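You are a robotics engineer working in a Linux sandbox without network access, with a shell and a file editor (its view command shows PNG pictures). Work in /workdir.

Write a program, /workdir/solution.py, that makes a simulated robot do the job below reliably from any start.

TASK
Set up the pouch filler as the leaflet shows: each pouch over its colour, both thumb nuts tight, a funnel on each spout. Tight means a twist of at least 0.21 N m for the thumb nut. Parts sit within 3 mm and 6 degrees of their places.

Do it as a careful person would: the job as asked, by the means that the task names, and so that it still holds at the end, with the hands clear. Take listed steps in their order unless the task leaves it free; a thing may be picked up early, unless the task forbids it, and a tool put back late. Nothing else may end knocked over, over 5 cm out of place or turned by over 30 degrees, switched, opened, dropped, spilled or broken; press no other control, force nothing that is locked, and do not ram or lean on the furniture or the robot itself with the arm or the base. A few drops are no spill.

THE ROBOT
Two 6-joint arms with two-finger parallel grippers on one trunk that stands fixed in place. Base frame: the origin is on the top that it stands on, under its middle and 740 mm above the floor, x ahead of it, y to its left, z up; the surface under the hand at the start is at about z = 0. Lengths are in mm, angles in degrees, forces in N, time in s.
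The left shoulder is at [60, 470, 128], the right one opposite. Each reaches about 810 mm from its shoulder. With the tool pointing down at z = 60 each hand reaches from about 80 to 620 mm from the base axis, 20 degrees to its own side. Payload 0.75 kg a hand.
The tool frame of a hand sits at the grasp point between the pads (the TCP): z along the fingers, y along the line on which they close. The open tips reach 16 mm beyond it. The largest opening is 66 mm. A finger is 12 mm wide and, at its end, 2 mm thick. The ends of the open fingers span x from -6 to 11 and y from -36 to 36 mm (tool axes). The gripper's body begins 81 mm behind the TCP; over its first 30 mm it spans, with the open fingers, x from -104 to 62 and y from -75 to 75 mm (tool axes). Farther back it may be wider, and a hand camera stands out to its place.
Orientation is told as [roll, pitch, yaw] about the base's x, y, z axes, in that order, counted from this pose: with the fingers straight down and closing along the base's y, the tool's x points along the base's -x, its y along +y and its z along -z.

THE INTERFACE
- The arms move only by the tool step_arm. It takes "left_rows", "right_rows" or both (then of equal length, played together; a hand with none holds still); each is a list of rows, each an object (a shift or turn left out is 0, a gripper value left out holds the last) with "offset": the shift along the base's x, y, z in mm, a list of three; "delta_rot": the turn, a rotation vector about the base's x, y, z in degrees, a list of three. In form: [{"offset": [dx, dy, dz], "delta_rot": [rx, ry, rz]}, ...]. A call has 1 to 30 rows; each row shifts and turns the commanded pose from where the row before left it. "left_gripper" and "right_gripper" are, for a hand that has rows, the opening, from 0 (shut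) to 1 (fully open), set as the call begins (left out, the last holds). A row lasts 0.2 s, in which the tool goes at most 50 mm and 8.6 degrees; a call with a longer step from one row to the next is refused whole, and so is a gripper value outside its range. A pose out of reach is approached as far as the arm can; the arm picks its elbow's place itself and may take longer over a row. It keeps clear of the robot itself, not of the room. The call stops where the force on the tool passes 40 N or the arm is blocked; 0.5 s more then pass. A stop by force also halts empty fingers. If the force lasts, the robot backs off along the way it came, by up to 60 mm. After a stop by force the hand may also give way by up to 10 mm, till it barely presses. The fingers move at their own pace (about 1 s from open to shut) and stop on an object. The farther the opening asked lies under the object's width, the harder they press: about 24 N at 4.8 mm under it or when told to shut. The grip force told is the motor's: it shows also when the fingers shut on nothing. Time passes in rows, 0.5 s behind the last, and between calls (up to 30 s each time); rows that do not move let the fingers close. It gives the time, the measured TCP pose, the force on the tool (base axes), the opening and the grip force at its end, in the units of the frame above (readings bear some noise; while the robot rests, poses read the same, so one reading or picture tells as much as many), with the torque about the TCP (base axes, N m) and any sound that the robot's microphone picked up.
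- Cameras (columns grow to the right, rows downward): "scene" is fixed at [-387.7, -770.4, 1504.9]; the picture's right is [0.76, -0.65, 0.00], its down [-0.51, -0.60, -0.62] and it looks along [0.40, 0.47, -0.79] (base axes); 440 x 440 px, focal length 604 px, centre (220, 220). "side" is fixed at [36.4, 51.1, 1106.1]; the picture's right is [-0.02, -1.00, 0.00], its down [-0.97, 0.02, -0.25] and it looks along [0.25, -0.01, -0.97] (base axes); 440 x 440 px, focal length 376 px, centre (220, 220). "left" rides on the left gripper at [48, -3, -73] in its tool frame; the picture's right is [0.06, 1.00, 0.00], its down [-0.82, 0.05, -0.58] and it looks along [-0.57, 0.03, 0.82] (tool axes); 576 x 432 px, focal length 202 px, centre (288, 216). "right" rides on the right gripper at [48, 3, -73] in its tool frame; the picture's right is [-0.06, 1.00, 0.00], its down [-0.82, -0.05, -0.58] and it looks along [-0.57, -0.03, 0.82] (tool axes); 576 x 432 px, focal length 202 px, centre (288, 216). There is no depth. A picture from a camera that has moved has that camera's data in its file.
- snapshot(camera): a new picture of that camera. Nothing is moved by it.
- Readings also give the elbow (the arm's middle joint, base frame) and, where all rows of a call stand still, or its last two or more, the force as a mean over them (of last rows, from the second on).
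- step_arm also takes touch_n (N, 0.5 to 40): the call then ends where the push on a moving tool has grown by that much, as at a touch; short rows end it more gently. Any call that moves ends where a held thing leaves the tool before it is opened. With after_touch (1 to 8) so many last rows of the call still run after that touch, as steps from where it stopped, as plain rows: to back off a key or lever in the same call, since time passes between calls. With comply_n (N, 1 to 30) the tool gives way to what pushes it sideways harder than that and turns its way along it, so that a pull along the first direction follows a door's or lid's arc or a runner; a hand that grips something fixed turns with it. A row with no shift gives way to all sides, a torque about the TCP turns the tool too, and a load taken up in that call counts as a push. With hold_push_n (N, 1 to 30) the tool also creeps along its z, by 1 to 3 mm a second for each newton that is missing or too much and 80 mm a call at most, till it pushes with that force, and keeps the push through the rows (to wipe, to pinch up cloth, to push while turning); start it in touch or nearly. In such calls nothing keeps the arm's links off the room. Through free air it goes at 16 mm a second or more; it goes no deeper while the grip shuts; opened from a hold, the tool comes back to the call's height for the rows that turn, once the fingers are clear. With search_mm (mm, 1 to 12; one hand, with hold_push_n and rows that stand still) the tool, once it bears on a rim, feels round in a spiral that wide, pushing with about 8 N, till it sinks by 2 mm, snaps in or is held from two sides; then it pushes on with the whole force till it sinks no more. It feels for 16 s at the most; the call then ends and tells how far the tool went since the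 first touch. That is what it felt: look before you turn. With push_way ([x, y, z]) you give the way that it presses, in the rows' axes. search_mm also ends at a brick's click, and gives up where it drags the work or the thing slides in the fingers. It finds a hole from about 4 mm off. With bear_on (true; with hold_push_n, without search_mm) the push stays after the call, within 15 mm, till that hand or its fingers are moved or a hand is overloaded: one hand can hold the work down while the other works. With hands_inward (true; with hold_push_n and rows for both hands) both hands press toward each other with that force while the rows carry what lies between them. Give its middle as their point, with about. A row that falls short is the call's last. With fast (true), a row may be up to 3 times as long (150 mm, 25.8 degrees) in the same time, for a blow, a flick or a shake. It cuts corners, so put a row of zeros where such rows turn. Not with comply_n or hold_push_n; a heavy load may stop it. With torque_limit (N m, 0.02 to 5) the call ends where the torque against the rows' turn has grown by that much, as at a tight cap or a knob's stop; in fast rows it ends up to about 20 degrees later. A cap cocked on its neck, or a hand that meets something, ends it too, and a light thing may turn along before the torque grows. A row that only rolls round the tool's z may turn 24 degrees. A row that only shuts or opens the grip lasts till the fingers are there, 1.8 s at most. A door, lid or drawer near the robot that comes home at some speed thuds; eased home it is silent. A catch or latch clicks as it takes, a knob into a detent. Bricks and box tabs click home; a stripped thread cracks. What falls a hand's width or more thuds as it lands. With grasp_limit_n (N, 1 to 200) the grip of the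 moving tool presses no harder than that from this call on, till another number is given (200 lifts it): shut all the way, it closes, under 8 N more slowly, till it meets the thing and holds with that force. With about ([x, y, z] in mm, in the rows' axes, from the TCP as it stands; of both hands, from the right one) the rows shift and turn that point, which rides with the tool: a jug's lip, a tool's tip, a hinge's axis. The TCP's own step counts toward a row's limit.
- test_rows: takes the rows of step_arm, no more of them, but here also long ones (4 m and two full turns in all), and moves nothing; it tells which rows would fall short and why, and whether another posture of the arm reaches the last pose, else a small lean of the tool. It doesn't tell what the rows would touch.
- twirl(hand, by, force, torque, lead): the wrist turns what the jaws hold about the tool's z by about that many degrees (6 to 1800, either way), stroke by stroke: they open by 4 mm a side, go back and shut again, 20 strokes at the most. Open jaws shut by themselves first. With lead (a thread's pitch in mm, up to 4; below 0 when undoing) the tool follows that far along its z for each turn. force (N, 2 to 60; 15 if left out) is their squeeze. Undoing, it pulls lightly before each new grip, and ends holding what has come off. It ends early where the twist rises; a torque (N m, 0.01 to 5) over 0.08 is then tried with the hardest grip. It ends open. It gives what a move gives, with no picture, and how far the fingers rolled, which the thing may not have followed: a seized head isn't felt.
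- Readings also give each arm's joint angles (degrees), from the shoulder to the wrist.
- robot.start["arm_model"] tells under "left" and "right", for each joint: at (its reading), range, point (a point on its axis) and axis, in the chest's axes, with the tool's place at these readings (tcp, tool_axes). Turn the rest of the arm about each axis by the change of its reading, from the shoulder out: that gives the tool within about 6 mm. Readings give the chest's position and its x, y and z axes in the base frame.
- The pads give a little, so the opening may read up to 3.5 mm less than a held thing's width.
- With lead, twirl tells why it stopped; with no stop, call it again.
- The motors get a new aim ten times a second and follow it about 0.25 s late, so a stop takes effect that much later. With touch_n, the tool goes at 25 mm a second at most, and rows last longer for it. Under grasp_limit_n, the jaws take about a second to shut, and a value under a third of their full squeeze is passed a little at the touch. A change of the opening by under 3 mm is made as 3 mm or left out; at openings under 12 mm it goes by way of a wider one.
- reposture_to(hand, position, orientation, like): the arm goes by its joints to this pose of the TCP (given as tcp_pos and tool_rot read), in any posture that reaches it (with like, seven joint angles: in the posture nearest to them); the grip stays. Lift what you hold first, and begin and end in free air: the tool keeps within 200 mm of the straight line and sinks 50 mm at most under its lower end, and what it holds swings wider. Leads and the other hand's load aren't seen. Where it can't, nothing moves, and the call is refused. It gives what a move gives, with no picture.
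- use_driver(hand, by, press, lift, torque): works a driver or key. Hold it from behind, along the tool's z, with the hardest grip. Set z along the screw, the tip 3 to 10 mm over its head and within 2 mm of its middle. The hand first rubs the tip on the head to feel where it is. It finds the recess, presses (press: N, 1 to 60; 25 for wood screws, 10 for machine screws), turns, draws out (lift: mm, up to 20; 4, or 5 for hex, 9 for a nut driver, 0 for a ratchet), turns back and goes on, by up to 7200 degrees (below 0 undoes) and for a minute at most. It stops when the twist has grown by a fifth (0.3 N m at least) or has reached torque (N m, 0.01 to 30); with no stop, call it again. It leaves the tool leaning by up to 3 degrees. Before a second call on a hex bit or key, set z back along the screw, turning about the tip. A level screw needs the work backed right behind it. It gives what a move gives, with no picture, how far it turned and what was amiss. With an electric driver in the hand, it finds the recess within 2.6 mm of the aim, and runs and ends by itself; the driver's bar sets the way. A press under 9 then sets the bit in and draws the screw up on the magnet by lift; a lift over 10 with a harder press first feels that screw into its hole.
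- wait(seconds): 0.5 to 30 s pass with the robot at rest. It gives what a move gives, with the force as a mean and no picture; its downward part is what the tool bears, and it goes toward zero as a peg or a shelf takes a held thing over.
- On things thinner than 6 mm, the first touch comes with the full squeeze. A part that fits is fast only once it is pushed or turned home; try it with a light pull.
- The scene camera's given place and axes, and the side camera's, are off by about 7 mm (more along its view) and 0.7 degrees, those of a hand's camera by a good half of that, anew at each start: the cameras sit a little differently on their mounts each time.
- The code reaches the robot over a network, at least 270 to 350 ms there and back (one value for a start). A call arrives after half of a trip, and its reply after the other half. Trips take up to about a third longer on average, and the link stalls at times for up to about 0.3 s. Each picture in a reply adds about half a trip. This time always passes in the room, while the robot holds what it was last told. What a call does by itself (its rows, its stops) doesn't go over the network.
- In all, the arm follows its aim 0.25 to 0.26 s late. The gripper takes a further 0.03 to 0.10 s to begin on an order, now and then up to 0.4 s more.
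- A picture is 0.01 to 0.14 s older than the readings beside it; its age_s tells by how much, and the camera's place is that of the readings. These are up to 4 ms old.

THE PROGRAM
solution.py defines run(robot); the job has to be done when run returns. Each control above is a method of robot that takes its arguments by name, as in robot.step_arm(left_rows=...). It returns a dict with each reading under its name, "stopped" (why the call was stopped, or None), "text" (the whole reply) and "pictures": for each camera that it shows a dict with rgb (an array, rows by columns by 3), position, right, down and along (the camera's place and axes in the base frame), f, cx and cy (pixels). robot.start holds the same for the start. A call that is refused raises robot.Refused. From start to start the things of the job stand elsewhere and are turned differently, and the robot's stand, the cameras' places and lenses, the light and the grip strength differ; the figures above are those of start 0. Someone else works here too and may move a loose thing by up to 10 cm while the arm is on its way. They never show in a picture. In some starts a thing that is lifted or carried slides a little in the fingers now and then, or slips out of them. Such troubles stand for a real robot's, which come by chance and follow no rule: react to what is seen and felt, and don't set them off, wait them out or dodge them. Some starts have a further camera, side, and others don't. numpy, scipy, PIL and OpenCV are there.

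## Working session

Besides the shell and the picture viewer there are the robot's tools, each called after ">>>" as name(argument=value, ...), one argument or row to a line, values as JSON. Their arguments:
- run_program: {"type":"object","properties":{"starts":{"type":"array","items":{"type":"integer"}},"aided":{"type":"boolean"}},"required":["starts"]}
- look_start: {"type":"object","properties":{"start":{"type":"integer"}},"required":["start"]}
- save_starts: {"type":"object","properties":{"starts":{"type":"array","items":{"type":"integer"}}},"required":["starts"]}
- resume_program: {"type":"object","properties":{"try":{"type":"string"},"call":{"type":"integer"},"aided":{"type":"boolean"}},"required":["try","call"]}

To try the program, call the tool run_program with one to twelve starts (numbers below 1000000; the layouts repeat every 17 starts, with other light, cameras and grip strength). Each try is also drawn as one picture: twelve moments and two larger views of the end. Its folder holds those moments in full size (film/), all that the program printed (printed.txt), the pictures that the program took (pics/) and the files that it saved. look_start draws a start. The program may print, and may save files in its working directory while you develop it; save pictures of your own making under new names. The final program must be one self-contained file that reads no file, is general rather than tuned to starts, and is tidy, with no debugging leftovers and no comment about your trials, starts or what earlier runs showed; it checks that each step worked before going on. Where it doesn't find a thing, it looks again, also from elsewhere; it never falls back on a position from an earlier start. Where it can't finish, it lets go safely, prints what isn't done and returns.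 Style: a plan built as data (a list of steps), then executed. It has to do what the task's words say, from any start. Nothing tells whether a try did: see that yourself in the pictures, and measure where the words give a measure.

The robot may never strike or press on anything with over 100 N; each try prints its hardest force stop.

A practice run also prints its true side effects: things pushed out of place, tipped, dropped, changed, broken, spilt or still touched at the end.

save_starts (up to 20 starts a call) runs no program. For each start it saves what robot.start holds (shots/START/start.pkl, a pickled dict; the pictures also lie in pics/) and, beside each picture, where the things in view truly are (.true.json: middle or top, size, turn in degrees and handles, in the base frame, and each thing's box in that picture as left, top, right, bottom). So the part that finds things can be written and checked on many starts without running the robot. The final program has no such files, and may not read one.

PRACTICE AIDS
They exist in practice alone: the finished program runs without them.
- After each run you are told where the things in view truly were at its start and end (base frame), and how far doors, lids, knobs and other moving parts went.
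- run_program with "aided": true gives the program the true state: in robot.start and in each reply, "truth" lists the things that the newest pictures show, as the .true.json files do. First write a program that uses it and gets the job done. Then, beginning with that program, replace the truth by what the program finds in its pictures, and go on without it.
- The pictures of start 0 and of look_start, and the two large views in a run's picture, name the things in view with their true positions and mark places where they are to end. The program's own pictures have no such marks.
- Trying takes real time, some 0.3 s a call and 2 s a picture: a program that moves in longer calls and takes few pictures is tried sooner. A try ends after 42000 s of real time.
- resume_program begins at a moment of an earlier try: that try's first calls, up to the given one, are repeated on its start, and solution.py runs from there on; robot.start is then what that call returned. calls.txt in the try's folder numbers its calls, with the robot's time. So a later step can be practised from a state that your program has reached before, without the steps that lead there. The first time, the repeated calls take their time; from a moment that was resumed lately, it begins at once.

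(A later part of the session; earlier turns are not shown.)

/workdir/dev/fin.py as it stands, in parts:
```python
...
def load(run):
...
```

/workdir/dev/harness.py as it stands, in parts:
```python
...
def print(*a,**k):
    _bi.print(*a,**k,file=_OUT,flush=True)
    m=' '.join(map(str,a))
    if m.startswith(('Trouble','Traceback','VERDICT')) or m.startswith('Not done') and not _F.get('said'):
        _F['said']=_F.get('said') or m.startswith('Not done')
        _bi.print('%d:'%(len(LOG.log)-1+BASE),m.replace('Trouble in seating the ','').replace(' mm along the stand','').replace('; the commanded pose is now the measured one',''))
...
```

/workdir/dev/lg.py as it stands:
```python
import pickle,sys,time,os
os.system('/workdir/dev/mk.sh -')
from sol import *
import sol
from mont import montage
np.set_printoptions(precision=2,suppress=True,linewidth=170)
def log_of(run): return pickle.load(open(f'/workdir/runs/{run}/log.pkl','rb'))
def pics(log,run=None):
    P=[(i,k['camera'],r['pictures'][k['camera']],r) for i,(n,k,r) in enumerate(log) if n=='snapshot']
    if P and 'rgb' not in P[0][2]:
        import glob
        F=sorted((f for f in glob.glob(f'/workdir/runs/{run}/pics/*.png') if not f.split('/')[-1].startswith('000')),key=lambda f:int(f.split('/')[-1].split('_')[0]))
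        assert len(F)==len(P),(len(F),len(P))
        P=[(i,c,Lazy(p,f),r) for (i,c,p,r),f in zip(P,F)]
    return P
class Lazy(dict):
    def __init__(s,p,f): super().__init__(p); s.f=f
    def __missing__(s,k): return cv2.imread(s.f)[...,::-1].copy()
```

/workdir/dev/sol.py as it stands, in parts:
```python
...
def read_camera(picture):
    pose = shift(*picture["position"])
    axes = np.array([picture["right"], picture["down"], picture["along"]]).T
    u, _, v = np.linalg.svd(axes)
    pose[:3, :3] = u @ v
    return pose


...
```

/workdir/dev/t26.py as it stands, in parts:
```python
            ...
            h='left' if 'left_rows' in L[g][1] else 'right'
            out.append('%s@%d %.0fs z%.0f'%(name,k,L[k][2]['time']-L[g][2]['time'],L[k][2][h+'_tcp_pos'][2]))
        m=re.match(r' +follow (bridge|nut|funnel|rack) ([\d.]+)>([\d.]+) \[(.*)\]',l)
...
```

>>> run_program(
  starts=[216,217,218,219,220,221,222,223,224,225,226,230],
)

```text
start 216: the program ran to its end; ended at 1515 s after 779 calls; force stops 0; side effects: none; picture: runs/034_start216/film.png
truly, at the start (base frame, mm): filling stand middle [357.0, -5.0, 71.0], turned -90.0 degrees; pouch rack middle [184.0, 280.0, 20.0], turned -10.0 degrees; blue bridge middle [192.0, -18.0, 5.0], turned -85.0 degrees; empty kale pouch middle [262.0, -359.0, 60.0], turned 47.0 degrees; small funnel middle [481.0, 396.0, 28.0], turned 35.0 degrees; empty kale pouch middle [403.0, -330.0, 60.0], turned 7.0 degrees; small funnel middle [647.0, 284.0, 28.0], turned 158.0 degrees; empty carrot pouch middle [257.0, -261.0, 60.0], turned 12.0 degrees; small funnel middle [397.0, 244.0, 33.0], turned -92.0 degrees; empty carrot pouch middle [453.0, -237.0, 60.0], turned -140.0 degrees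; small funnel middle [562.0, 289.0, 28.0], turned -24.0 degrees; thumb nut middle [480.0, 145.0, 10.0], turned -162.0 degrees; thumb nut middle [481.0, 6.0, 10.0], turned 54.0 degrees; pusher middle [398.0, -455.0, 39.0], turned -90.0 degrees; auger middle [288.0, -460.0, 49.0], turned -90.0 degrees; beaker middle [488.0, -465.0, 50.0], turned -90.0 degrees
truly, at the end (base frame, mm): filling stand middle [357.0, -5.0, 71.0], turned -90.0 degrees; pouch rack middle [359.0, -5.0, 28.0], turned -90.0 degrees; blue bridge middle [358.0, -6.0, 124.0], turned -90.0 degrees; empty kale pouch middle [359.0, 22.0, 72.0], turned -176.0 degrees; small funnel middle [358.0, -35.0, 148.0], turned -153.0 degrees; empty kale pouch middle [358.0, 80.0, 72.0], turned -178.0 degrees; small funnel middle [358.0, 80.0, 148.0], turned 136.0 degrees; empty carrot pouch middle [358.0, -34.0, 72.0], turned -1.0 degrees; small funnel middle [358.0, -92.0, 148.0], turned -14.0 degrees; empty carrot pouch middle [358.0, -91.0, 72.0], turned 180.0 degrees; small funnel middle [358.0, 22.0, 148.0], turned -103.0 degrees; thumb nut middle [358.0, 145.0, 139.0], turned 123.0 degrees; thumb nut middle [358.0, -155.0, 139.0], turned 19.0 degrees; auger middle [288.0, -460.0, 49.0], turned -90.0 degrees; pusher middle [398.0, -455.0, 39.0], turned -90.0 degrees; beaker middle [488.0, -465.0, 50.0], turned -90.0 degrees

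start 217: the program ran to its end; ended at 3584 s after 1706 calls; force stops 0; side effects: none; picture: runs/034_start217/film.png
truly, at the start (base frame, mm): filling stand middle [351.0, -16.0, 71.0], turned -92.0 degrees; pouch rack middle [193.0, 275.0, 20.0], turned 175.0 degrees; blue bridge middle [227.0, 26.0, 5.0], turned -94.0 degrees; empty kale pouch middle [476.0, -137.0, 60.0], turned 124.0 degrees; small funnel middle [410.0, 368.0, 33.0], turned -84.0 degrees; empty kale pouch middle [439.0, -308.0, 60.0], turned -7.0 degrees; small funnel middle [564.0, 441.0, 20.0], turned 132.0 degrees; empty carrot pouch middle [167.0, -246.0, 60.0], turned 40.0 degrees; small funnel middle [305.0, 393.0, 28.0], turned 19.0 degrees; empty carrot pouch middle [364.0, -228.0, 60.0], turned 2.0 degrees; small funnel middle [597.0, 265.0, 28.0], turned -77.0 degrees; thumb nut middle [502.0, 16.0, 10.0], turned -90.0 degrees; thumb nut middle [482.0, 82.0, 10.0], turned 74.0 degrees; funnel holder middle [457.0, 331.0, 7.0], turned -84.0 degrees; leaflet middle [635.0, -19.0, 133.0], turned -89.0 degrees; auger middle [288.0, -460.0, 49.0], turned -90.0 degrees
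truly, at the end (base frame, mm): 
Trouble in seating the rack at +0 mm along the stand: stopped in row 6 (right hand): the held thing left the tool; the commanded pose is now the measured one
Trouble in seating the rack at +0 mm along the stand: the fingers missed the rack
Trouble in seating the kale at +86 mm along the stand: stopped in row 8 (right hand): the held thing left the tool; the commanded pose is now the measured one
Trouble in seating the kale at +28 mm along the stand: the kale did not stay where it was set down
Trouble in seating the carrot at -86 mm along the stand: the fingers did not get around the carrot
Trouble in seating the carrot at -86 mm along the stand: the fingers did not get around the carrot
Trouble in seating the carrot at -86 mm along the stand: the fingers did not get around the carrot
Trouble in seating the carrot at -86 mm along the stand: the fingers did not get around the carrot
Trouble in seating the carrot at -86 mm along the stand: the fingers did not get around the carrot
Trouble in seating the carrot at -86 mm along the stand: the fingers did not get around the carrot
Trouble in seating the carrot at -86 mm along the stand: the fingers did not get around the carrot
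Not done: seating the carrot at -86 mm along the stand
Not done: seating the bridge at +0 mm along the stand
Not done: seating the nut at +150 mm along the stand
Not done: tightening the nut at +150 mm along the stand
Not done: seating the nut at -150 mm along the stand
Not done: tightening the nut at -150 mm along the stand
Not done: seating the funnel at -86 mm along the stand
Not done: seating the funnel at -28 mm along the stand
Not done: seating the funnel at +28 mm along the stand
Not done: seating the funnel at +86 mm along the stand
Not done: checking the finished filler

start 218: the program ran to its end; ended at 1883 s after 968 calls; force stops 0; side effects: none; picture: runs/034_start218/film.png
truly, at the start (base frame, mm): filling stand middle [347.0, 10.0, 71.0], turned -90.0 degrees; pouch rack middle [159.0, 313.0, 20.0], turned 24.0 degrees; blue bridge middle [240.0, -5.0, 5.0], turned -90.0 degrees; empty kale pouch middle [326.0, -242.0, 60.0], turned -62.0 degrees; small funnel middle [576.0, 293.0, 28.0], turned 114.0 degrees; empty kale pouch middle [481.0, -207.0, 60.0], turned -59.0 degrees; small funnel middle [494.0, 117.0, 28.0], turned 143.0 degrees; empty carrot pouch middle [176.0, -257.0, 60.0], turned 31.0 degrees; small funnel middle [491.0, -51.0, 28.0], turned -56.0 degrees; empty carrot pouch middle [110.0, -123.0, 60.0], turned 120.0 degrees; small funnel middle [439.0, 456.0, 28.0], turned -17.0 degrees; thumb nut middle [470.0, 43.0, 10.0], turned -81.0 degrees; thumb nut middle [402.0, -204.0, 10.0], turned -169.0 degrees; pusher middle [398.0, -455.0, 39.0], turned -90.0 degrees; auger middle [288.0, -460.0, 49.0], turned -90.0 degrees; leaflet middle [651.0, 8.0, 133.0], turned -89.0 degrees
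truly, at the end (base frame, mm): filling stand middle [347.0, 10.0, 71.0], turned -90.0 degrees; pouch rack middle [347.0, 9.0, 28.0], turned -90.0 degrees; blue bridge middle [347.0, 10.0, 124.0], turned -90.0 degrees; empty kale pouch middle [347.0, 37.0, 72.0], turned 2.0 degrees; small funnel middle [346.0, 38.0, 148.0], turned 125.0 degrees; empty kale pouch middle [346.0, 95.0, 72.0], turned 1.0 degrees; small funnel middle [347.0, -76.0, 148.0], turned -152.0 degrees; empty carrot pouch middle [347.0, -20.0, 72.0], turned 0.0 degrees; small funnel middle [346.0, 96.0, 148.0], turned -82.0 degrees; empty carrot pouch middle [348.0, -76.0, 72.0], turned 179.0 degrees; small funnel middle [347.0, -19.0, 148.0], turned 156.0 degrees; thumb nut middle [346.0, 160.0, 139.0], turned -164.0 degrees; thumb nut middle [348.0, -140.0, 139.0], turned -146.0 degrees; auger middle [288.0, -460.0, 49.0], turned -90.0 degrees; pusher middle [398.0, -455.0, 39.0], turned -90.0 degrees; beaker middle [488.0, -465.0, 50.0], turned -90.0 degrees
Trouble in seating the rack at +0 mm along the stand: the rack sits off its place

start 219: the program ran to its end; ended at 2423 s after 1233 calls; force stops 0; side effects: none; picture: runs/034_start219/film.png
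truly, at the start (base frame, mm): filling stand middle [364.0, -11.0, 71.0], turned -88.0 degrees; pouch rack middle [285.0, 334.0, 20.0], turned -88.0 degrees; blue bridge middle [241.0, 20.0, 5.0], turned -90.0 degrees; empty kale pouch middle [108.0, -47.0, 60.0], turned -18.0 degrees; small funnel middle [158.0, 269.0, 28.0], turned 18.0 degrees; empty kale pouch middle [467.0, -352.0, 60.0], turned -130.0 degrees; small funnel middle [393.0, 418.0, 28.0], turned -99.0 degrees; empty carrot pouch middle [219.0, -314.0, 60.0], turned -98.0 degrees; small funnel middle [395.0, 188.0, 24.0], turned 33.0 degrees; empty carrot pouch middle [319.0, -267.0, 60.0], turned -162.0 degrees; small funnel middle [597.0, 280.0, 28.0], turned 128.0 degrees; thumb nut middle [490.0, -193.0, 10.0], turned 71.0 degrees; thumb nut middle [483.0, -84.0, 10.0], turned -51.0 degrees; funnel holder middle [448.0, 295.0, 7.0], turned -90.0 degrees; leaflet middle [645.0, -11.0, 133.0], turned -90.0 degrees; pusher middle [398.0, -455.0, 39.0], turned -90.0 degrees
truly, at the end (base frame, mm): filling stand middle [364.0, -10.0, 71.0], turned -88.0 degrees; pouch rack middle [364.0, -10.0, 28.0], turned -88.0 degrees; blue bridge middle [366.0, -10.0, 124.0], turned -88.0 degrees; empty kale pouch middle [363.0, 18.0, 72.0], turned -1.0 degrees; small funnel middle [369.0, -96.0, 148.0], turned 118.0 degrees; empty kale pouch middle [362.0, 76.0, 72.0], turned 4.0 degrees; small funnel middle [367.0, -38.0, 148.0], turned -139.0 degrees; empty carrot pouch middle [369.0, -95.0, 72.0], turned 3.0 degrees; small funnel middle [361.0, 75.0, 148.0], turned 72.0 degrees; empty carrot pouch middle [366.0, -38.0, 72.0], turned -177.0 degrees; small funnel middle [364.0, 19.0, 148.0], turned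 126.0 degrees; thumb nut middle [371.0, -160.0, 139.0], turned 68.0 degrees; thumb nut middle [358.0, 139.0, 139.0], turned -159.0 degrees; auger middle [288.0, -460.0, 49.0], turned -90.0 degrees; pusher middle [398.0, -455.0, 39.0], turned -90.0 degrees; beaker middle [488.0, -465.0, 50.0], turned -90.0 degrees
Trouble in seating the rack at +0 mm along the stand: the stand is no longer where it was seen
Trouble in seating the nut at +150 mm along the stand: the nut is no longer where it was seen

start 220: the program ran to its end; ended at 2610 s after 1292 calls; force stops 0; side effects: none; picture: runs/034_start220/film.png
truly, at the start (base frame, mm): filling stand middle [348.0, 9.0, 71.0], turned -88.0 degrees; pouch rack middle [105.0, 263.0, 20.0], turned -11.0 degrees; blue bridge middle [219.0, 4.0, 5.0], turned -84.0 degrees; empty kale pouch middle [63.0, -149.0, 60.0], turned -17.0 degrees; small funnel middle [282.0, 407.0, 28.0], turned 91.0 degrees; empty kale pouch middle [487.0, -304.0, 60.0], turned -118.0 degrees; small funnel middle [473.0, 482.0, 28.0], turned -130.0 degrees; empty carrot pouch middle [232.0, -287.0, 60.0], turned 31.0 degrees; small funnel middle [406.0, 253.0, 33.0], turned -90.0 degrees; empty carrot pouch middle [393.0, -279.0, 60.0], turned -84.0 degrees; small funnel middle [574.0, 334.0, 28.0], turned 40.0 degrees; thumb nut middle [348.0, 216.0, 10.0], turned 3.0 degrees; thumb nut middle [488.0, -57.0, 10.0], turned 101.0 degrees; funnel holder middle [448.0, 295.0, 7.0], turned -90.0 degrees; leaflet middle [638.0, 24.0, 133.0], turned -88.0 degrees; pusher middle [398.0, -455.0, 39.0], turned -90.0 degrees
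truly, at the end (base frame, mm): filling stand middle [348.0, 9.0, 71.0], turned -88.0 degrees; pouch rack middle [348.0, 8.0, 28.0], turned -89.0 degrees; blue bridge middle [348.0, 8.0, 124.0], turned -88.0 degrees; empty kale pouch middle [346.0, 94.0, 72.0], turned 4.0 degrees; small funnel middle [351.0, -77.0, 148.0], turned -43.0 degrees; empty kale pouch middle [348.0, 36.0, 72.0], turned 1.0 degrees; small funnel middle [349.0, -21.0, 148.0], turned 23.0 degrees; empty carrot pouch middle [349.0, -21.0, 72.0], turned -178.0 degrees; small funnel middle [345.0, 93.0, 148.0], turned -104.0 degrees; empty carrot pouch middle [350.0, -76.0, 72.0], turned 0.0 degrees; small funnel middle [348.0, 36.0, 148.0], turned 81.0 degrees; thumb nut middle [344.0, 159.0, 139.0], turned 113.0 degrees; thumb nut middle [352.0, -141.0, 139.0], turned 159.0 degrees; auger middle [288.0, -460.0, 49.0], turned -90.0 degrees; pusher middle [398.0, -455.0, 39.0], turned -90.0 degrees; beaker middle [488.0, -465.0, 50.0], turned -90.0 degrees
Trouble in seating the rack at +0 mm along the stand: the bridge is no longer where it was seen
Trouble in seating the carrot at -86 mm along the stand: stopped in row 12 (right hand): the held thing left the tool; the commanded pose is now the measured one
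Trouble in seating the bridge at +0 mm along the stand: stopped in row 6 (left hand): the held thing left the tool; the commanded pose is now the measured one
Trouble in seating the nut at -150 mm along the stand: stopped in row 5 (right hand): the held thing left the tool; the commanded pose is now the measured one

start 221: the program ran to its end; ended at 1677 s after 874 calls; force stops 0; side effects: none; picture: runs/034_start221/film.png
truly, at the start (base frame, mm): filling stand middle [368.0, 49.0, 71.0], turned -89.0 degrees; pouch rack middle [294.0, 376.0, 20.0], turned -96.0 degrees; blue bridge middle [245.0, 27.0, 5.0], turned -89.0 degrees; empty kale pouch middle [123.0, 65.0, 60.0], turned 16.0 degrees; small funnel middle [459.0, 458.0, 28.0], turned 87.0 degrees; empty kale pouch middle [454.0, -312.0, 60.0], turned -89.0 degrees; small funnel middle [671.0, 290.0, 28.0], turned -48.0 degrees; empty carrot pouch middle [150.0, -305.0, 60.0], turned 144.0 degrees; small funnel middle [146.0, 266.0, 28.0], turned -176.0 degrees; empty carrot pouch middle [335.0, -224.0, 60.0], turned -176.0 degrees; small funnel middle [618.0, 440.0, 28.0], turned -162.0 degrees; thumb nut middle [171.0, 170.0, 10.0], turned -46.0 degrees; thumb nut middle [477.0, 207.0, 10.0], turned 76.0 degrees; funnel holder middle [448.0, 345.0, 7.0], turned -90.0 degrees; leaflet middle [611.0, 10.0, 133.0], turned -90.0 degrees; pusher middle [398.0, -405.0, 39.0], turned -90.0 degrees
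truly, at the end (base frame, mm): filling stand middle [368.0, 49.0, 71.0], turned -89.0 degrees; pouch rack middle [369.0, 49.0, 28.0], turned -88.0 degrees; blue bridge middle [368.0, 49.0, 124.0], turned 91.0 degrees; empty kale pouch middle [365.0, 135.0, 72.0], turned 5.0 degrees; small funnel middle [368.0, 21.0, 148.0], turned -82.0 degrees; empty kale pouch middle [368.0, 77.0, 72.0], turned 2.0 degrees; small funnel middle [366.0, 135.0, 148.0], turned -84.0 degrees; empty carrot pouch middle [370.0, -37.0, 72.0], turned 179.0 degrees; small funnel middle [370.0, -37.0, 148.0], turned -101.0 degrees; empty carrot pouch middle [369.0, 21.0, 72.0], turned -177.0 degrees; small funnel middle [367.0, 77.0, 148.0], turned 137.0 degrees; thumb nut middle [365.0, 199.0, 139.0], turned 67.0 degrees; thumb nut middle [372.0, -101.0, 139.0], turned -53.0 degrees; auger middle [288.0, -410.0, 49.0], turned -90.0 degrees; pusher middle [398.0, -405.0, 39.0], turned -90.0 degrees; wiper cage middle [283.0, -525.0, 36.0], turned -90.0 degrees

start 222: the program ran to its end; ended at 1721 s after 863 calls; force stops 0; side effects: none; picture: runs/034_start222/film.png
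truly, at the start (base frame, mm): filling stand middle [357.0, -5.0, 71.0], turned -90.0 degrees; pouch rack middle [297.0, 315.0, 20.0], turned -92.0 degrees; blue bridge middle [206.0, -5.0, 5.0], turned -79.0 degrees; empty kale pouch middle [259.0, -309.0, 60.0], turned -158.0 degrees; small funnel middle [445.0, 446.0, 28.0], turned 30.0 degrees; empty kale pouch middle [470.0, -381.0, 60.0], turned 15.0 degrees; small funnel middle [482.0, 288.0, 33.0], turned -93.0 degrees; empty carrot pouch middle [365.0, -354.0, 60.0], turned 109.0 degrees; small funnel middle [167.0, 258.0, 28.0], turned -150.0 degrees; empty carrot pouch middle [469.0, -184.0, 60.0], turned 93.0 degrees; small funnel middle [607.0, 242.0, 28.0], turned 135.0 degrees; thumb nut middle [467.0, -68.0, 10.0], turned 38.0 degrees; thumb nut middle [482.0, 69.0, 10.0], turned -58.0 degrees; funnel holder middle [438.0, 248.0, 7.0], turned -93.0 degrees; leaflet middle [634.0, -31.0, 133.0], turned -88.0 degrees; auger middle [288.0, -460.0, 49.0], turned -90.0 degrees
truly, at the end (base frame, mm): filling stand middle [357.0, -5.0, 71.0], turned -90.0 degrees; pouch rack middle [358.0, -5.0, 28.0], turned 90.0 degrees; blue bridge middle [358.0, -6.0, 124.0], turned -90.0 degrees; empty kale pouch middle [357.0, 81.0, 72.0], turned 178.0 degrees; small funnel middle [358.0, 23.0, 148.0], turned -33.0 degrees; empty kale pouch middle [359.0, 23.0, 72.0], turned -178.0 degrees; small funnel middle [358.0, -34.0, 148.0], turned 132.0 degrees; empty carrot pouch middle [358.0, -90.0, 72.0], turned -179.0 degrees; small funnel middle [358.0, -91.0, 148.0], turned -34.0 degrees; empty carrot pouch middle [359.0, -35.0, 72.0], turned -179.0 degrees; small funnel middle [358.0, 80.0, 148.0], turned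 112.0 degrees; thumb nut middle [358.0, -155.0, 139.0], turned 149.0 degrees; thumb nut middle [358.0, 145.0, 139.0], turned 64.0 degrees; auger middle [288.0, -460.0, 49.0], turned -90.0 degrees; pusher middle [398.0, -455.0, 39.0], turned -90.0 degrees; beaker middle [488.0, -465.0, 50.0], turned -90.0 degrees

start 223: the program ran to its end; ended at 2067 s after 1032 calls; force stops 0; side effects: none; picture: runs/034_start223/film.png
truly, at the start (base frame, mm): filling stand middle [369.0, -7.0, 71.0], turned -88.0 degrees; pouch rack middle [283.0, 312.0, 20.0], turned -84.0 degrees; blue bridge middle [256.0, -24.0, 5.0], turned -92.0 degrees; empty kale pouch middle [122.0, -85.0, 60.0], turned 122.0 degrees; small funnel middle [168.0, 194.0, 28.0], turned -93.0 degrees; empty kale pouch middle [235.0, -330.0, 60.0], turned -133.0 degrees; small funnel middle [420.0, 425.0, 28.0], turned -38.0 degrees; empty carrot pouch middle [411.0, -323.0, 60.0], turned 55.0 degrees; small funnel middle [377.0, 198.0, 21.0], turned 155.0 degrees; empty carrot pouch middle [453.0, -232.0, 60.0], turned -175.0 degrees; small funnel middle [493.0, 155.0, 28.0], turned 53.0 degrees; thumb nut middle [108.0, 16.0, 10.0], turned -15.0 degrees; thumb nut middle [486.0, -20.0, 10.0], turned 127.0 degrees; funnel holder middle [461.0, 292.0, 7.0], turned -94.0 degrees; leaflet middle [642.0, -5.0, 133.0], turned -90.0 degrees; auger middle [288.0, -460.0, 49.0], turned -90.0 degrees
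truly, at the end (base frame, mm): filling stand middle [369.0, -7.0, 71.0], turned -89.0 degrees; pouch rack middle [369.0, -7.0, 28.0], turned 91.0 degrees; blue bridge middle [370.0, -8.0, 124.0], turned -89.0 degrees; empty kale pouch middle [368.0, 78.0, 72.0], turned 179.0 degrees; small funnel middle [372.0, -93.0, 148.0], turned -95.0 degrees; empty kale pouch middle [369.0, 21.0, 72.0], turned 1.0 degrees; small funnel middle [371.0, -36.0, 148.0], turned -155.0 degrees; empty carrot pouch middle [371.0, -35.0, 72.0], turned 2.0 degrees; small funnel middle [368.0, 78.0, 148.0], turned -134.0 degrees; empty carrot pouch middle [372.0, -93.0, 72.0], turned -176.0 degrees; small funnel middle [370.0, 21.0, 148.0], turned 103.0 degrees; thumb nut middle [366.0, 143.0, 139.0], turned -160.0 degrees; thumb nut middle [374.0, -157.0, 139.0], turned -124.0 degrees; auger middle [288.0, -460.0, 49.0], turned -90.0 degrees; pusher middle [398.0, -455.0, 39.0], turned -90.0 degrees; beaker middle [488.0, -465.0, 50.0], turned -90.0 degrees
Trouble in seating the funnel at +86 mm along the stand: stopped in row 7 (left hand): the held thing left the tool; the commanded pose is now the measured one

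start 224: the program ran to its end; ended at 1605 s after 812 calls; force stops 0; side effects: none; picture: runs/034_start224/film.png
truly, at the start (base frame, mm): filling stand middle [353.0, -15.0, 71.0], turned -90.0 degrees; pouch rack middle [232.0, 346.0, 20.0], turned 60.0 degrees; blue bridge middle [242.0, -5.0, 5.0], turned -90.0 degrees; empty kale pouch middle [149.0, -266.0, 60.0], turned -13.0 degrees; small funnel middle [380.0, 435.0, 28.0], turned 95.0 degrees; empty kale pouch middle [452.0, -287.0, 60.0], turned 97.0 degrees; small funnel middle [524.0, 395.0, 28.0], turned -95.0 degrees; empty carrot pouch middle [297.0, -310.0, 60.0], turned -97.0 degrees; small funnel middle [388.0, 220.0, 33.0], turned -92.0 degrees; empty carrot pouch middle [464.0, -94.0, 60.0], turned -93.0 degrees; small funnel middle [474.0, 123.0, 28.0], turned -65.0 degrees; thumb nut middle [499.0, 50.0, 10.0], turned 49.0 degrees; thumb nut middle [141.0, -85.0, 10.0], turned 157.0 degrees; funnel holder middle [431.0, 260.0, 7.0], turned -92.0 degrees; leaflet middle [650.0, -2.0, 133.0], turned -90.0 degrees; auger middle [288.0, -460.0, 49.0], turned -90.0 degrees
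truly, at the end (base frame, mm): filling stand middle [353.0, -15.0, 71.0], turned -90.0 degrees; pouch rack middle [353.0, -15.0, 28.0], turned -90.0 degrees; blue bridge middle [353.0, -15.0, 124.0], turned 90.0 degrees; empty kale pouch middle [354.0, 14.0, 72.0], turned 0.0 degrees; small funnel middle [353.0, -43.0, 148.0], turned 72.0 degrees; empty kale pouch middle [354.0, 70.0, 72.0], turned -178.0 degrees; small funnel middle [353.0, -101.0, 148.0], turned 103.0 degrees; empty carrot pouch middle [353.0, -43.0, 72.0], turned -178.0 degrees; small funnel middle [353.0, 70.0, 148.0], turned -127.0 degrees; empty carrot pouch middle [353.0, -101.0, 72.0], turned -2.0 degrees; small funnel middle [353.0, 13.0, 148.0], turned -20.0 degrees; thumb nut middle [353.0, -165.0, 139.0], turned 31.0 degrees; thumb nut middle [354.0, 135.0, 139.0], turned -162.0 degrees; auger middle [288.0, -460.0, 49.0], turned -90.0 degrees; pusher middle [398.0, -455.0, 39.0], turned -90.0 degrees; beaker middle [488.0, -465.0, 50.0], turned -90.0 degrees

start 225: the program ran to its end; ended at 1773 s after 891 calls; force stops 0; side effects: none; picture: runs/034_start225/film.png
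truly, at the start (base frame, mm): filling stand middle [357.0, -5.0, 71.0], turned -90.0 degrees; pouch rack middle [133.0, 301.0, 20.0], turned -159.0 degrees; blue bridge middle [240.0, -5.0, 5.0], turned -90.0 degrees; empty kale pouch middle [187.0, -330.0, 60.0], turned -78.0 degrees; small funnel middle [482.0, 198.0, 28.0], turned 79.0 degrees; empty kale pouch middle [346.0, -321.0, 60.0], turned -21.0 degrees; small funnel middle [329.0, 235.0, 28.0], turned -176.0 degrees; empty carrot pouch middle [126.0, -40.0, 60.0], turned -150.0 degrees; small funnel middle [412.0, 278.0, 33.0], turned -90.0 degrees; empty carrot pouch middle [485.0, -140.0, 60.0], turned 5.0 degrees; small funnel middle [592.0, 274.0, 28.0], turned 163.0 degrees; thumb nut middle [443.0, -305.0, 10.0], turned 118.0 degrees; thumb nut middle [439.0, -218.0, 10.0], turned 60.0 degrees; pusher middle [398.0, -455.0, 39.0], turned -90.0 degrees; auger middle [288.0, -460.0, 49.0], turned -90.0 degrees; leaflet middle [642.0, -5.0, 133.0], turned -90.0 degrees
truly, at the end (base frame, mm): filling stand middle [357.0, -5.0, 71.0], turned -90.0 degrees; pouch rack middle [358.0, -5.0, 28.0], turned 90.0 degrees; blue bridge middle [358.0, -5.0, 124.0], turned -90.0 degrees; empty kale pouch middle [358.0, 24.0, 72.0], turned -179.0 degrees; small funnel middle [358.0, 24.0, 148.0], turned 88.0 degrees; empty kale pouch middle [358.0, 80.0, 72.0], turned 1.0 degrees; small funnel middle [358.0, 81.0, 148.0], turned -156.0 degrees; empty carrot pouch middle [357.0, -91.0, 72.0], turned 179.0 degrees; small funnel middle [357.0, -33.0, 148.0], turned -52.0 degrees; empty carrot pouch middle [358.0, -32.0, 72.0], turned -2.0 degrees; small funnel middle [357.0, -90.0, 148.0], turned 135.0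 degrees; thumb nut middle [358.0, -155.0, 139.0], turned -158.0 degrees; thumb nut middle [358.0, 145.0, 139.0], turned -27.0 degrees; auger middle [288.0, -460.0, 49.0], turned -90.0 degrees; pusher middle [398.0, -455.0, 39.0], turned -90.0 degrees; beaker middle [488.0, -465.0, 50.0], turned -90.0 degrees

start 226: the program ran to its end; ended at 2357 s after 1261 calls; force stops 0; side effects: none; picture: runs/034_start226/film.png
truly, at the start (base frame, mm): filling stand middle [351.0, 10.0, 71.0], turned -91.0 degrees; pouch rack middle [283.0, 389.0, 20.0], turned -89.0 degrees; blue bridge middle [218.0, -38.0, 5.0], turned -92.0 degrees; empty kale pouch middle [398.0, -283.0, 60.0], turned -127.0 degrees; small funnel middle [615.0, 355.0, 28.0], turned 132.0 degrees; empty kale pouch middle [271.0, -354.0, 60.0], turned -42.0 degrees; small funnel middle [622.0, 256.0, 28.0], turned -19.0 degrees; empty carrot pouch middle [488.0, -174.0, 60.0], turned -67.0 degrees; small funnel middle [82.0, 117.0, 28.0], turned -114.0 degrees; empty carrot pouch middle [499.0, -315.0, 60.0], turned 85.0 degrees; small funnel middle [466.0, 388.0, 28.0], turned 84.0 degrees; thumb nut middle [506.0, 136.0, 10.0], turned -144.0 degrees; thumb nut middle [480.0, -15.0, 10.0], turned -117.0 degrees; pusher middle [398.0, -455.0, 39.0], turned -90.0 degrees; auger middle [288.0, -460.0, 49.0], turned -90.0 degrees; funnel holder middle [445.0, 302.0, 7.0], turned -88.0 degrees
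truly, at the end (base frame, mm): filling stand middle [351.0, 10.0, 71.0], turned -91.0 degrees; pouch rack middle [351.0, 10.0, 28.0], turned -91.0 degrees; blue bridge middle [352.0, 10.0, 124.0], turned -91.0 degrees; empty kale pouch middle [353.0, 96.0, 72.0], turned 180.0 degrees; small funnel middle [350.0, -76.0, 148.0], turned 150.0 degrees; empty kale pouch middle [352.0, 38.0, 72.0], turned -179.0 degrees; small funnel middle [352.0, 95.0, 148.0], turned 96.0 degrees; empty carrot pouch middle [351.0, -75.0, 72.0], turned 0.0 degrees; small funnel middle [351.0, 38.0, 148.0], turned 68.0 degrees; empty carrot pouch middle [350.0, -19.0, 72.0], turned 2.0 degrees; small funnel middle [351.0, -19.0, 148.0], turned 67.0 degrees; thumb nut middle [354.0, 160.0, 139.0], turned 149.0 degrees; thumb nut middle [349.0, -140.0, 139.0], turned -91.0 degrees; pusher middle [398.0, -455.0, 39.0], turned -90.0 degrees; auger middle [288.0, -460.0, 49.0], turned -90.0 degrees; beaker middle [488.0, -465.0, 50.0], turned -90.0 degrees
Trouble in seating the funnel at +28 mm along the stand: stopped in row 10 (left hand): the held thing left the tool; the commanded pose is now the measured one
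Trouble in seating the funnel at +28 mm along the stand: the funnel sits off its place

start 230: the program ran to its end; ended at 1840 s after 939 calls; force stops 0; side effects: none; picture: runs/034_start230/film.png
truly, at the start (base frame, mm): filling stand middle [357.0, 128.0, 71.0], turned -88.0 degrees; pouch rack middle [291.0, 465.0, 20.0], turned -88.0 degrees; blue bridge middle [205.0, 44.0, 5.0], turned -101.0 degrees; empty kale pouch middle [210.0, -212.0, 60.0], turned 10.0 degrees; small funnel middle [576.0, 389.0, 28.0], turned -97.0 degrees; empty kale pouch middle [469.0, -230.0, 60.0], turned -170.0 degrees; small funnel middle [555.0, 520.0, 28.0], turned 27.0 degrees; empty carrot pouch middle [335.0, -237.0, 60.0], turned -121.0 degrees; small funnel middle [108.0, 281.0, 28.0], turned -17.0 degrees; empty carrot pouch middle [454.0, -146.0, 60.0], turned 30.0 degrees; small funnel middle [410.0, 561.0, 28.0], turned -16.0 degrees; thumb nut middle [479.0, -7.0, 10.0], turned 152.0 degrees; thumb nut middle [566.0, -140.0, 10.0], turned -80.0 degrees; funnel holder middle [448.0, 395.0, 7.0], turned -90.0 degrees; leaflet middle [645.0, 107.0, 133.0], turned -91.0 degrees; auger middle [288.0, -360.0, 49.0], turned -90.0 degrees
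truly, at the end (base frame, mm): filling stand middle [357.0, 128.0, 71.0], turned -88.0 degrees; pouch rack middle [357.0, 129.0, 28.0], turned 92.0 degrees; blue bridge middle [357.0, 128.0, 124.0], turned -88.0 degrees; empty kale pouch middle [355.0, 214.0, 72.0], turned -177.0 degrees; small funnel middle [356.0, 156.0, 148.0], turned -117.0 degrees; empty kale pouch middle [356.0, 157.0, 72.0], turned -178.0 degrees; small funnel middle [358.0, 100.0, 148.0], turned 174.0 degrees; empty carrot pouch middle [359.0, 43.0, 72.0], turned 2.0 degrees; small funnel middle [359.0, 43.0, 148.0], turned -67.0 degrees; empty carrot pouch middle [358.0, 100.0, 72.0], turned -1.0 degrees; small funnel middle [355.0, 213.0, 148.0], turned 51.0 degrees; thumb nut middle [353.0, 278.0, 139.0], turned 113.0 degrees; thumb nut middle [362.0, -22.0, 139.0], turned -90.0 degrees; auger middle [288.0, -360.0, 49.0], turned -90.0 degrees; pusher middle [398.0, -355.0, 39.0], turned -90.0 degrees; wiper cage middle [283.0, -475.0, 36.0], turned -90.0 degrees
Trouble in seating the funnel at -86 mm along the stand: the funnel is no longer where it was seen
```

View /workdir/runs/034_start217/film.png

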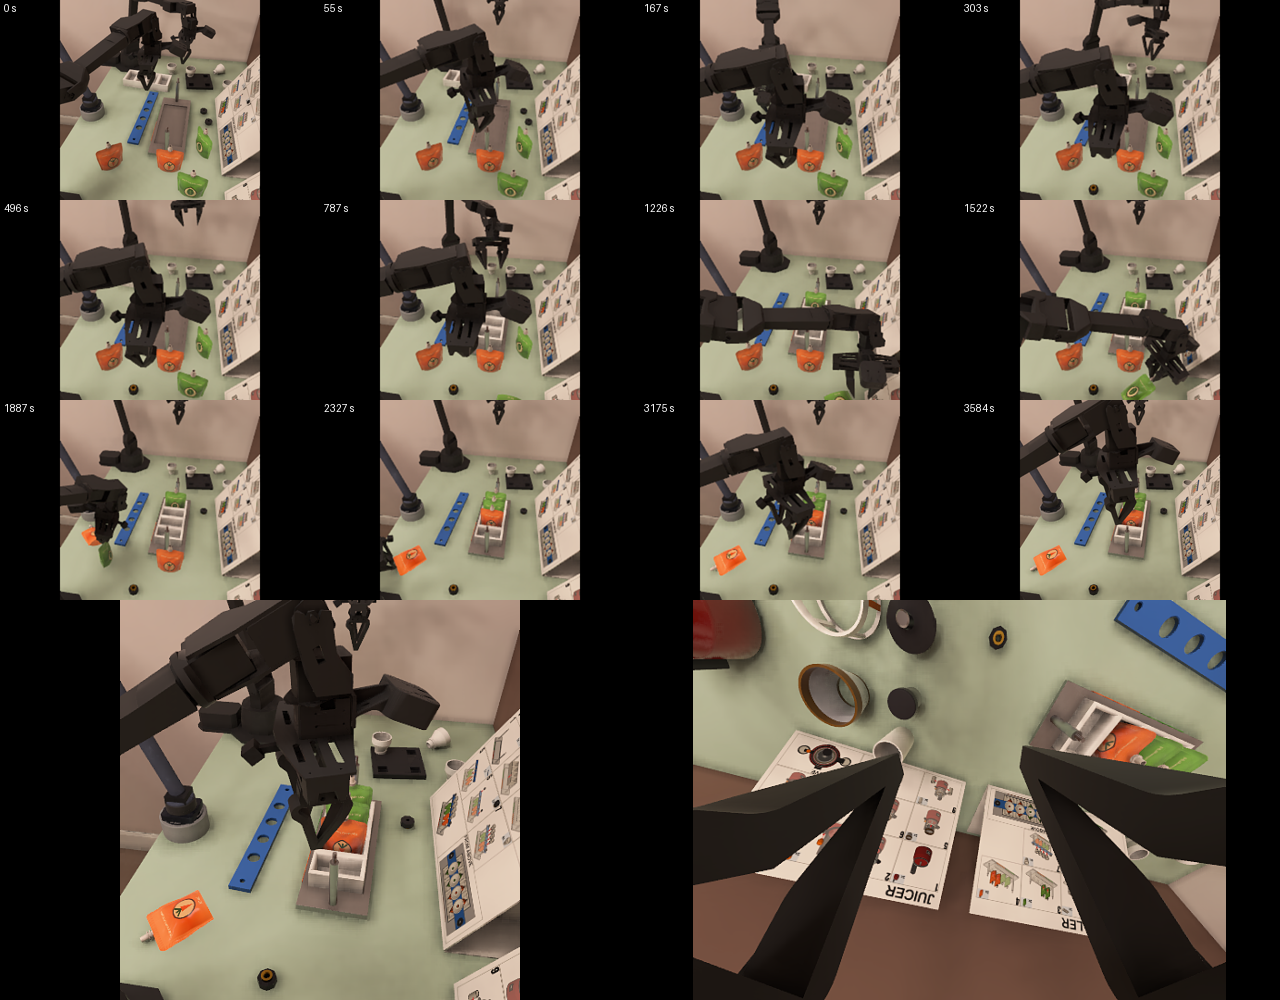

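```bash
cd /workdir/dev; cat fin.py; ls ../runs/034_start217 ../runs/034_start217/film; ls ../runs/034_start217/pics | wc -l; tail -5 ../runs/034_start217/calls.txt | cut -c1-250
```

```text
from lg import *
import glob,json
def load(run):
    d='/workdir/runs/'+run
    F=sorted((f for f in glob.glob(d+'/pics/*.png') if not f.split('/')[-1].startswith('000')),key=lambda f:int(f.split('/')[-1].split('_')[0]))
    snaps=[int(l.split()[0]) for l in open(d+'/calls.txt') if 'snapshot' in l]
    M=dict(zip(snaps,F))
    def pic(n):
        p=json.load(open(M[n][:-3]+'json')); p['rgb']=cv2.imread(M[n])[...,::-1].copy(); return M[n].split('_')[-1][:-4],p
    class R: start=pickle.load(open('/workdir/shots/%s/start.pkl'%run.split('start')[1],'rb'))
    b=Bench(R); A={a.hand:a for a in b.arms}; P=[pic(n) for n in snaps[:24]]; V=[]
    for a in b.arms:
        Q=[p for c,p in P if c==a.hand]; a.tone=table_tone(Q); V+=[View(a,p,66) for p in Q]
    assert b.calibrate(V); b.interpret(V); b.note_stand()
    def view(n,w=66):
        c,p=pic(n); return View(A[c],p,w)
    return b,view,snaps
../runs/034_start217:
calls.txt
film
film.png
pics
printed.txt
solution.py

../runs/034_start217/film:
00_0s.png
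01_55s.png
02_167s.png
03_303s.png
04_496s.png
05_787s.png
06_1226s.png
07_1522s.png
08_1887s.png
09_2327s.png
10_3175s.png
11_3584s.png
1136
1702 3570.9 s step_arm
1703 3572.7 s step_arm
1704 3574.9 s step_arm
1705 3581.8 s step_arm
1706 3583.4 s step_arm
```

>>> save_starts(
  starts=[217],
)

```text
shots/217: start.pkl, pics/000_scene.true.json, pics/000_right.true.json, pics/000_left.true.json, pics/000_side.true.json
```

```bash
cd /workdir/dev; cat > t34.py <<'EOF'
from fin import *
run=sys.argv[1]; d='/workdir/runs/'+run
F=sorted((f for f in glob.glob(d+'/pics/*.png') if not f.split('/')[-1].startswith('000')),key=lambda f:int(f.split('/')[-1].split('_')[0]))
S=[(int(l.split()[0]),float(l.split()[1])) for l in open(d+'/calls.txt') if 'snapshot' in l]
a,b=float(sys.argv[2]),float(sys.argv[3]); prev=0; ims=[]
for (n,t),f in zip(S,F):
    if a<=t<=b:
        p=json.load(open(f[:-3]+'json')); 
        if p['position'][2]<float(sys.argv[4]):
            print(n,t,f.split('/')[-1],np.round(p['position']),np.round(p['along'],2))
            im=cv2.resize(cv2.imread(f),(384,288)); cv2.putText(im,'%d %.0fs'%(n,t),(5,20),0,0.6,(0,255,255),2); ims.append(im)
ims=ims[:16]; ims+=[ims[0]*0]*(-len(ims)%4)
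cv2.imwrite('/workdir/v/m.png',np.vstack([np.hstack(ims[i:i+4]) for i in range(0,len(ims),4)]))
EOF
python3 t34.py 034_start217 1500 1900 290
```

```text
735 1537.7 791_right.png [   2. -164.  107.] [ 0.82 -0.16  0.56]
745 1552.2 801_right.png [   4. -164.   84.] [ 0.81 -0.15  0.57]
768 1594.5 824_left.png [318. 116. 274.] [ 0.5  -0.78 -0.37]
793 1642.6 850_right.png [ 311. -149.  277.] [ 0.54  0.75 -0.37]
818 1699.0 876_left.png [256. -33. 202.] [-0.75 -0.63 -0.2 ]
820 1701.6 878_left.png [196.  17. 203.] [-0.49 -0.85 -0.2 ]
822 1704.2 880_left.png [175. -20. 257.] [-0.44 -0.78 -0.45]
834 1752.8 892_right.png [ -67. -237.  212.] [ 0.98 -0.09 -0.19]
837 1762.5 895_left.png [281. -50. 202.] [-0.49 -0.85 -0.21]
839 1765.2 897_left.png [209. -24. 200.] [-0.16 -0.96 -0.21]
841 1768.0 899_left.png [138. -66. 257.] [ 0.18 -0.87 -0.45]
844 1771.9 902_left.png [128. -23. 204.] [ 0.18 -0.96 -0.2 ]
851 1808.3 910_right.png [  84. -255.  160.] [-0.13 -0.04 -0.99]
854 1812.1 913_right.png [  82. -255.  132.] [-0.12 -0.02 -0.99]
856 1814.4 915_right.png [  82. -256.  120.] [-0.13 -0.02 -0.99]
863 1826.4 922_right.png [  82. -256.  161.] [-0.14 -0.02 -0.99]
868 1840.4 927_right.png [  51. -234.  139.] [ 0.97 -0.08  0.24]
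878 1855.6 937_right.png [  56. -236.  125.] [ 0.97 -0.07  0.25]
883 1869.6 942_right.png [ 221. -233.  229.] [-0.82 -0.08 -0.57]
886 1873.6 945_right.png [ 220. -235.  200.] [-0.82 -0.07 -0.57]
889 1877.2 948_right.png [ 219. -235.  190.] [-0.82 -0.08 -0.57]
896 1890.0 956_right.png [ 219. -234.  229.] [-0.82 -0.08 -0.57]
900 1899.8 960_right.png [356. -57. 259.] [-0.04  0.82 -0.57]
```

View /workdir/v/m.png

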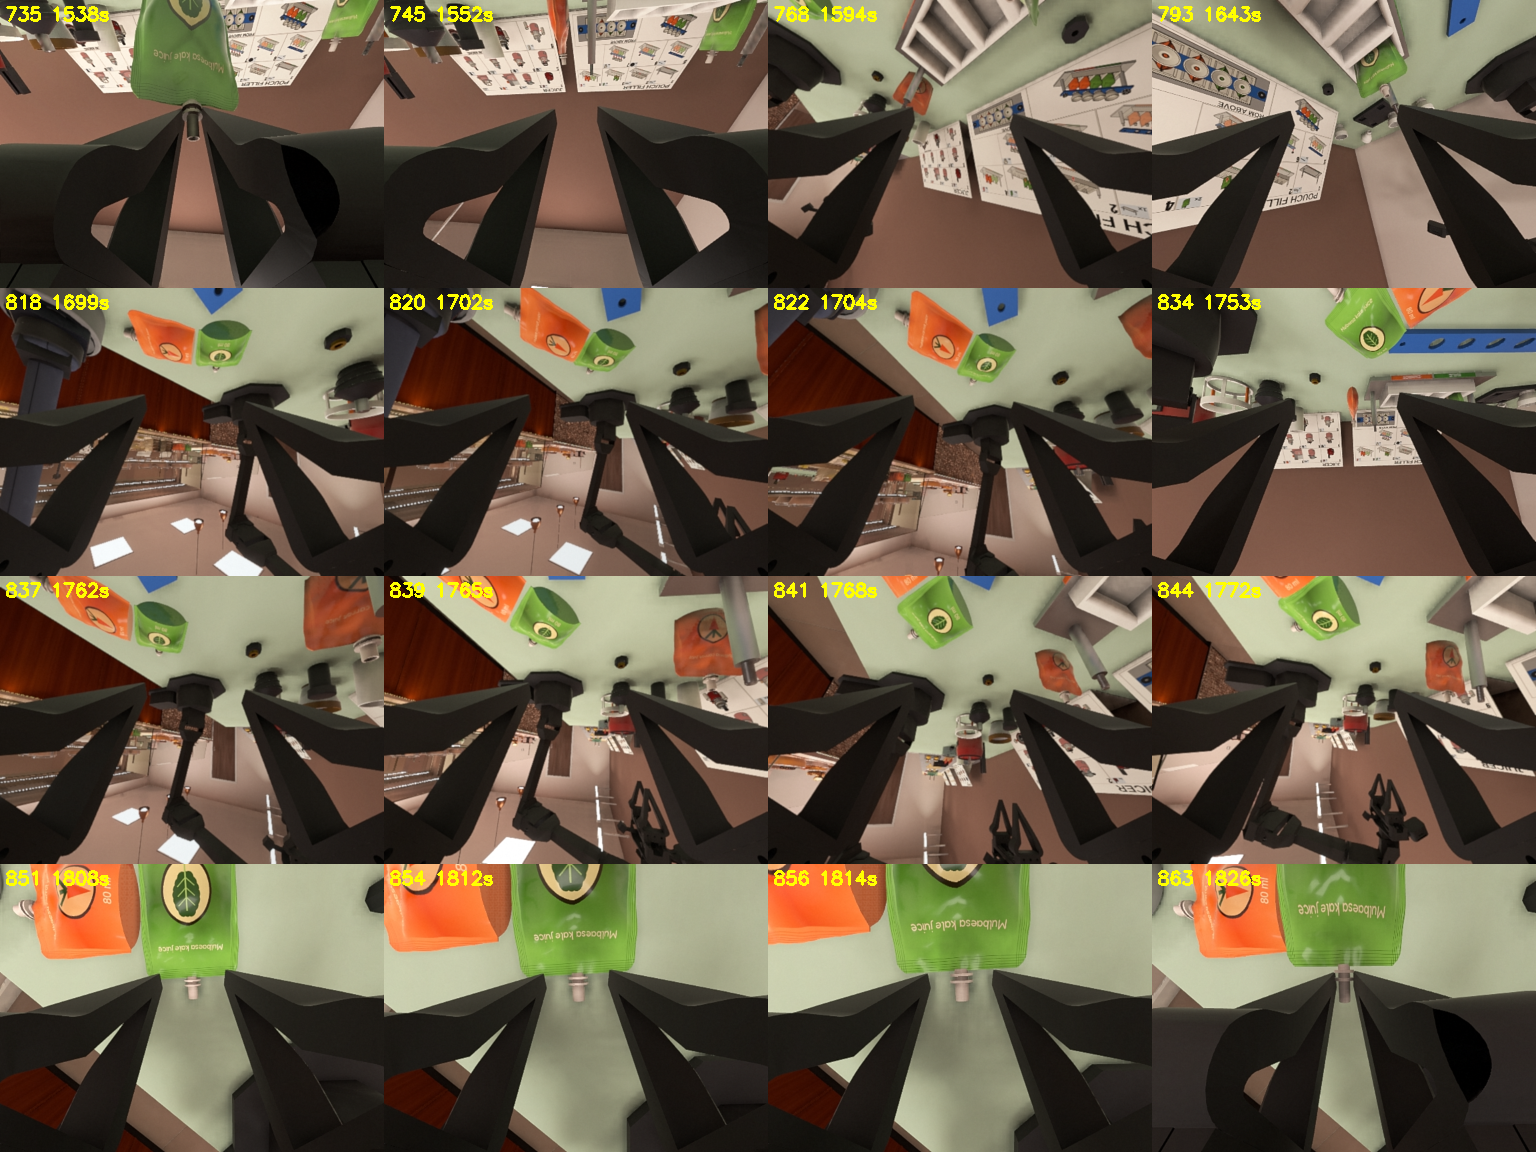

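```bash
cd /workdir/dev; python3 t34.py 034_start217 2050 2760 195; awk '$2>2060 && $2<2340' ../runs/034_start217/calls.txt | awk '{printf "%s:%s:%s ", $1,$2,substr($4,1,2)}' | cut -c1-2200
```

```text
995 2051.1 1056_right.png [ -68. -134.  103.] [ 0.88  0.41 -0.26]
997 2053.7 1058_right.png [ -70. -136.   76.] [ 0.87  0.42 -0.24]
1000 2057.3 1061_right.png [ -70. -136.   60.] [ 0.88  0.42 -0.22]
1084 2256.0 1147_right.png [ 55. -85. 156.] [ 0.22 -0.34 -0.91]
1086 2258.6 1149_right.png [ 56. -84. 132.] [ 0.21 -0.34 -0.92]
1089 2262.2 1152_right.png [ 54. -84. 117.] [ 0.21 -0.35 -0.91]
1096 2274.7 1159_right.png [ 55. -85. 159.] [ 0.18 -0.35 -0.92]
1099 2281.1 1162_right.png [  18. -291.  143.] [ 0.34  0.21 -0.92]
1109 2296.7 1172_right.png [  19. -293.  132.] [ 0.33  0.19 -0.92]
1114 2310.6 1177_right.png [  60. -274.  162.] [-0.26 -0.15 -0.95]
1116 2313.3 1179_right.png [  62. -274.  132.] [-0.28 -0.13 -0.95]
1119 2316.9 1182_right.png [  60. -275.  120.] [-0.27 -0.13 -0.96]
1207 2512.0 1272_right.png [  61. -277.  156.] [-0.26 -0.14 -0.96]
1210 2515.8 1275_right.png [  62. -277.  133.] [-0.3  -0.12 -0.95]
1213 2519.4 1278_right.png [  60. -276.  118.] [-0.27 -0.15 -0.95]
1301 2714.5 1367_right.png [  67. -298.  164.] [-0.3  -0.14 -0.94]
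1304 2717.9 1370_right.png [  65. -296.  148.] [-0.32 -0.16 -0.93]
1307 2720.5 1374_right.png [  65. -296.  147.] [-0.32 -0.16 -0.93]
1002:2060.6:st 1003:2061.8:st 1004:2063.0:st 1005:2065.7:st 1006:2066.9:st 1007:2068.7:st 1008:2071.0:st 1009:2072.5:st 1010:2076.4:st 1011:2078.4:st 1012:2078.8:sn 1013:2081.4:st 1014:2081.7:sn 1015:2084.2:st 1016:2084.5:sn 1017:2087.7:st 1018:2088.1:sn 1019:2090.9:st 1020:2091.2:sn 1021:2093.8:st 1022:2094.2:sn 1023:2098.6:st 1024:2098.9:sn 1025:2102.4:st 1026:2102.7:sn 1027:2106.2:st 1028:2106.5:sn 1029:2110.7:st 1030:2111.0:sn 1031:2113.9:st 1032:2114.2:sn 1033:2118.2:st 1034:2118.5:sn 1035:2123.2:st 1036:2125.2:st 1037:2125.6:sn 1038:2128.2:st 1039:2128.5:sn 1040:2130.9:st 1041:2131.3:sn 1042:2134.7:st 1043:2135.0:sn 1044:2138.3:st 1045:2138.6:sn 1046:2141.6:st 1047:2141.9:sn 1048:2145.6:st 1049:2145.9:sn 1050:2149.3:st 1051:2149.7:sn 1052:2152.9:st 1053:2153.2:sn 1054:2157.5:st 1055:2157.8:sn 1056:2160.7:st 1057:2161.0:sn 1058:2164.4:st 1059:2164.7:sn 1060:2172.6:st 1061:2172.9:sn 1062:2178.4:st 1063:2178.8:sn 1064:2183.1:st 1065:2184.9:st 1066:2186.2:st 1067:2186.5:sn 1068:2188.0:st 1069:2189.8:st 1070:2194.3:st 1071:2194.6:sn 1072:2199.9:st 1073:2200.3:sn 1074:2204.0:st 1075:2209.9:st 1076:2210.2:sn 1077:2212.7:st 1078:2213.0:sn 1079:2215.2:st 1080:2215.6:sn 1081:2250.4:st 1082:2254.5:st 1083:2255.7:st 1084:2256.0:sn 1085:2258.3:st 1086:2258.6:sn 1087:2260.6:st 1088:2261.9:st 1089:2262.2:sn 1090:2263.7:st 1091:2264.9:st 1092:2268.0:st 1093:2269.9:st 1094:2272.0:st 1095:2274.4:st 1096:2274.7:sn 1097:2278.6:st 1098:2280.8:st 1099:2281.1:sn 1100:2283.3:st 1101:2285.2:st 1102:2286.4:st 1103:2288.8:st 1104:2289.9:re 1105:2291.5:st 1106:2293.3:st 1107:2294.6:st 1108:2296.4:st 1109:2296.7:sn 1110:2298.9:st 1111:2306.2:st 1112:2309.0:st 1113:2310.3:st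 1114:2310.6:sn 1115:2313.0:st 1116:2313.3:sn 1117:2315.4:st 1118:2316.6:st 1119:2316.9:sn 1120:2318.3:st 1121:2319.4:st 1122:2320.4:st 1123:2321.4:st 1124:2322.4:st 1125:2323.5:st 1126:2325.7:st 1127:2327.3:st 1128:2329.2:st 1129:2331.0:st 1130:2333.2:st 
```

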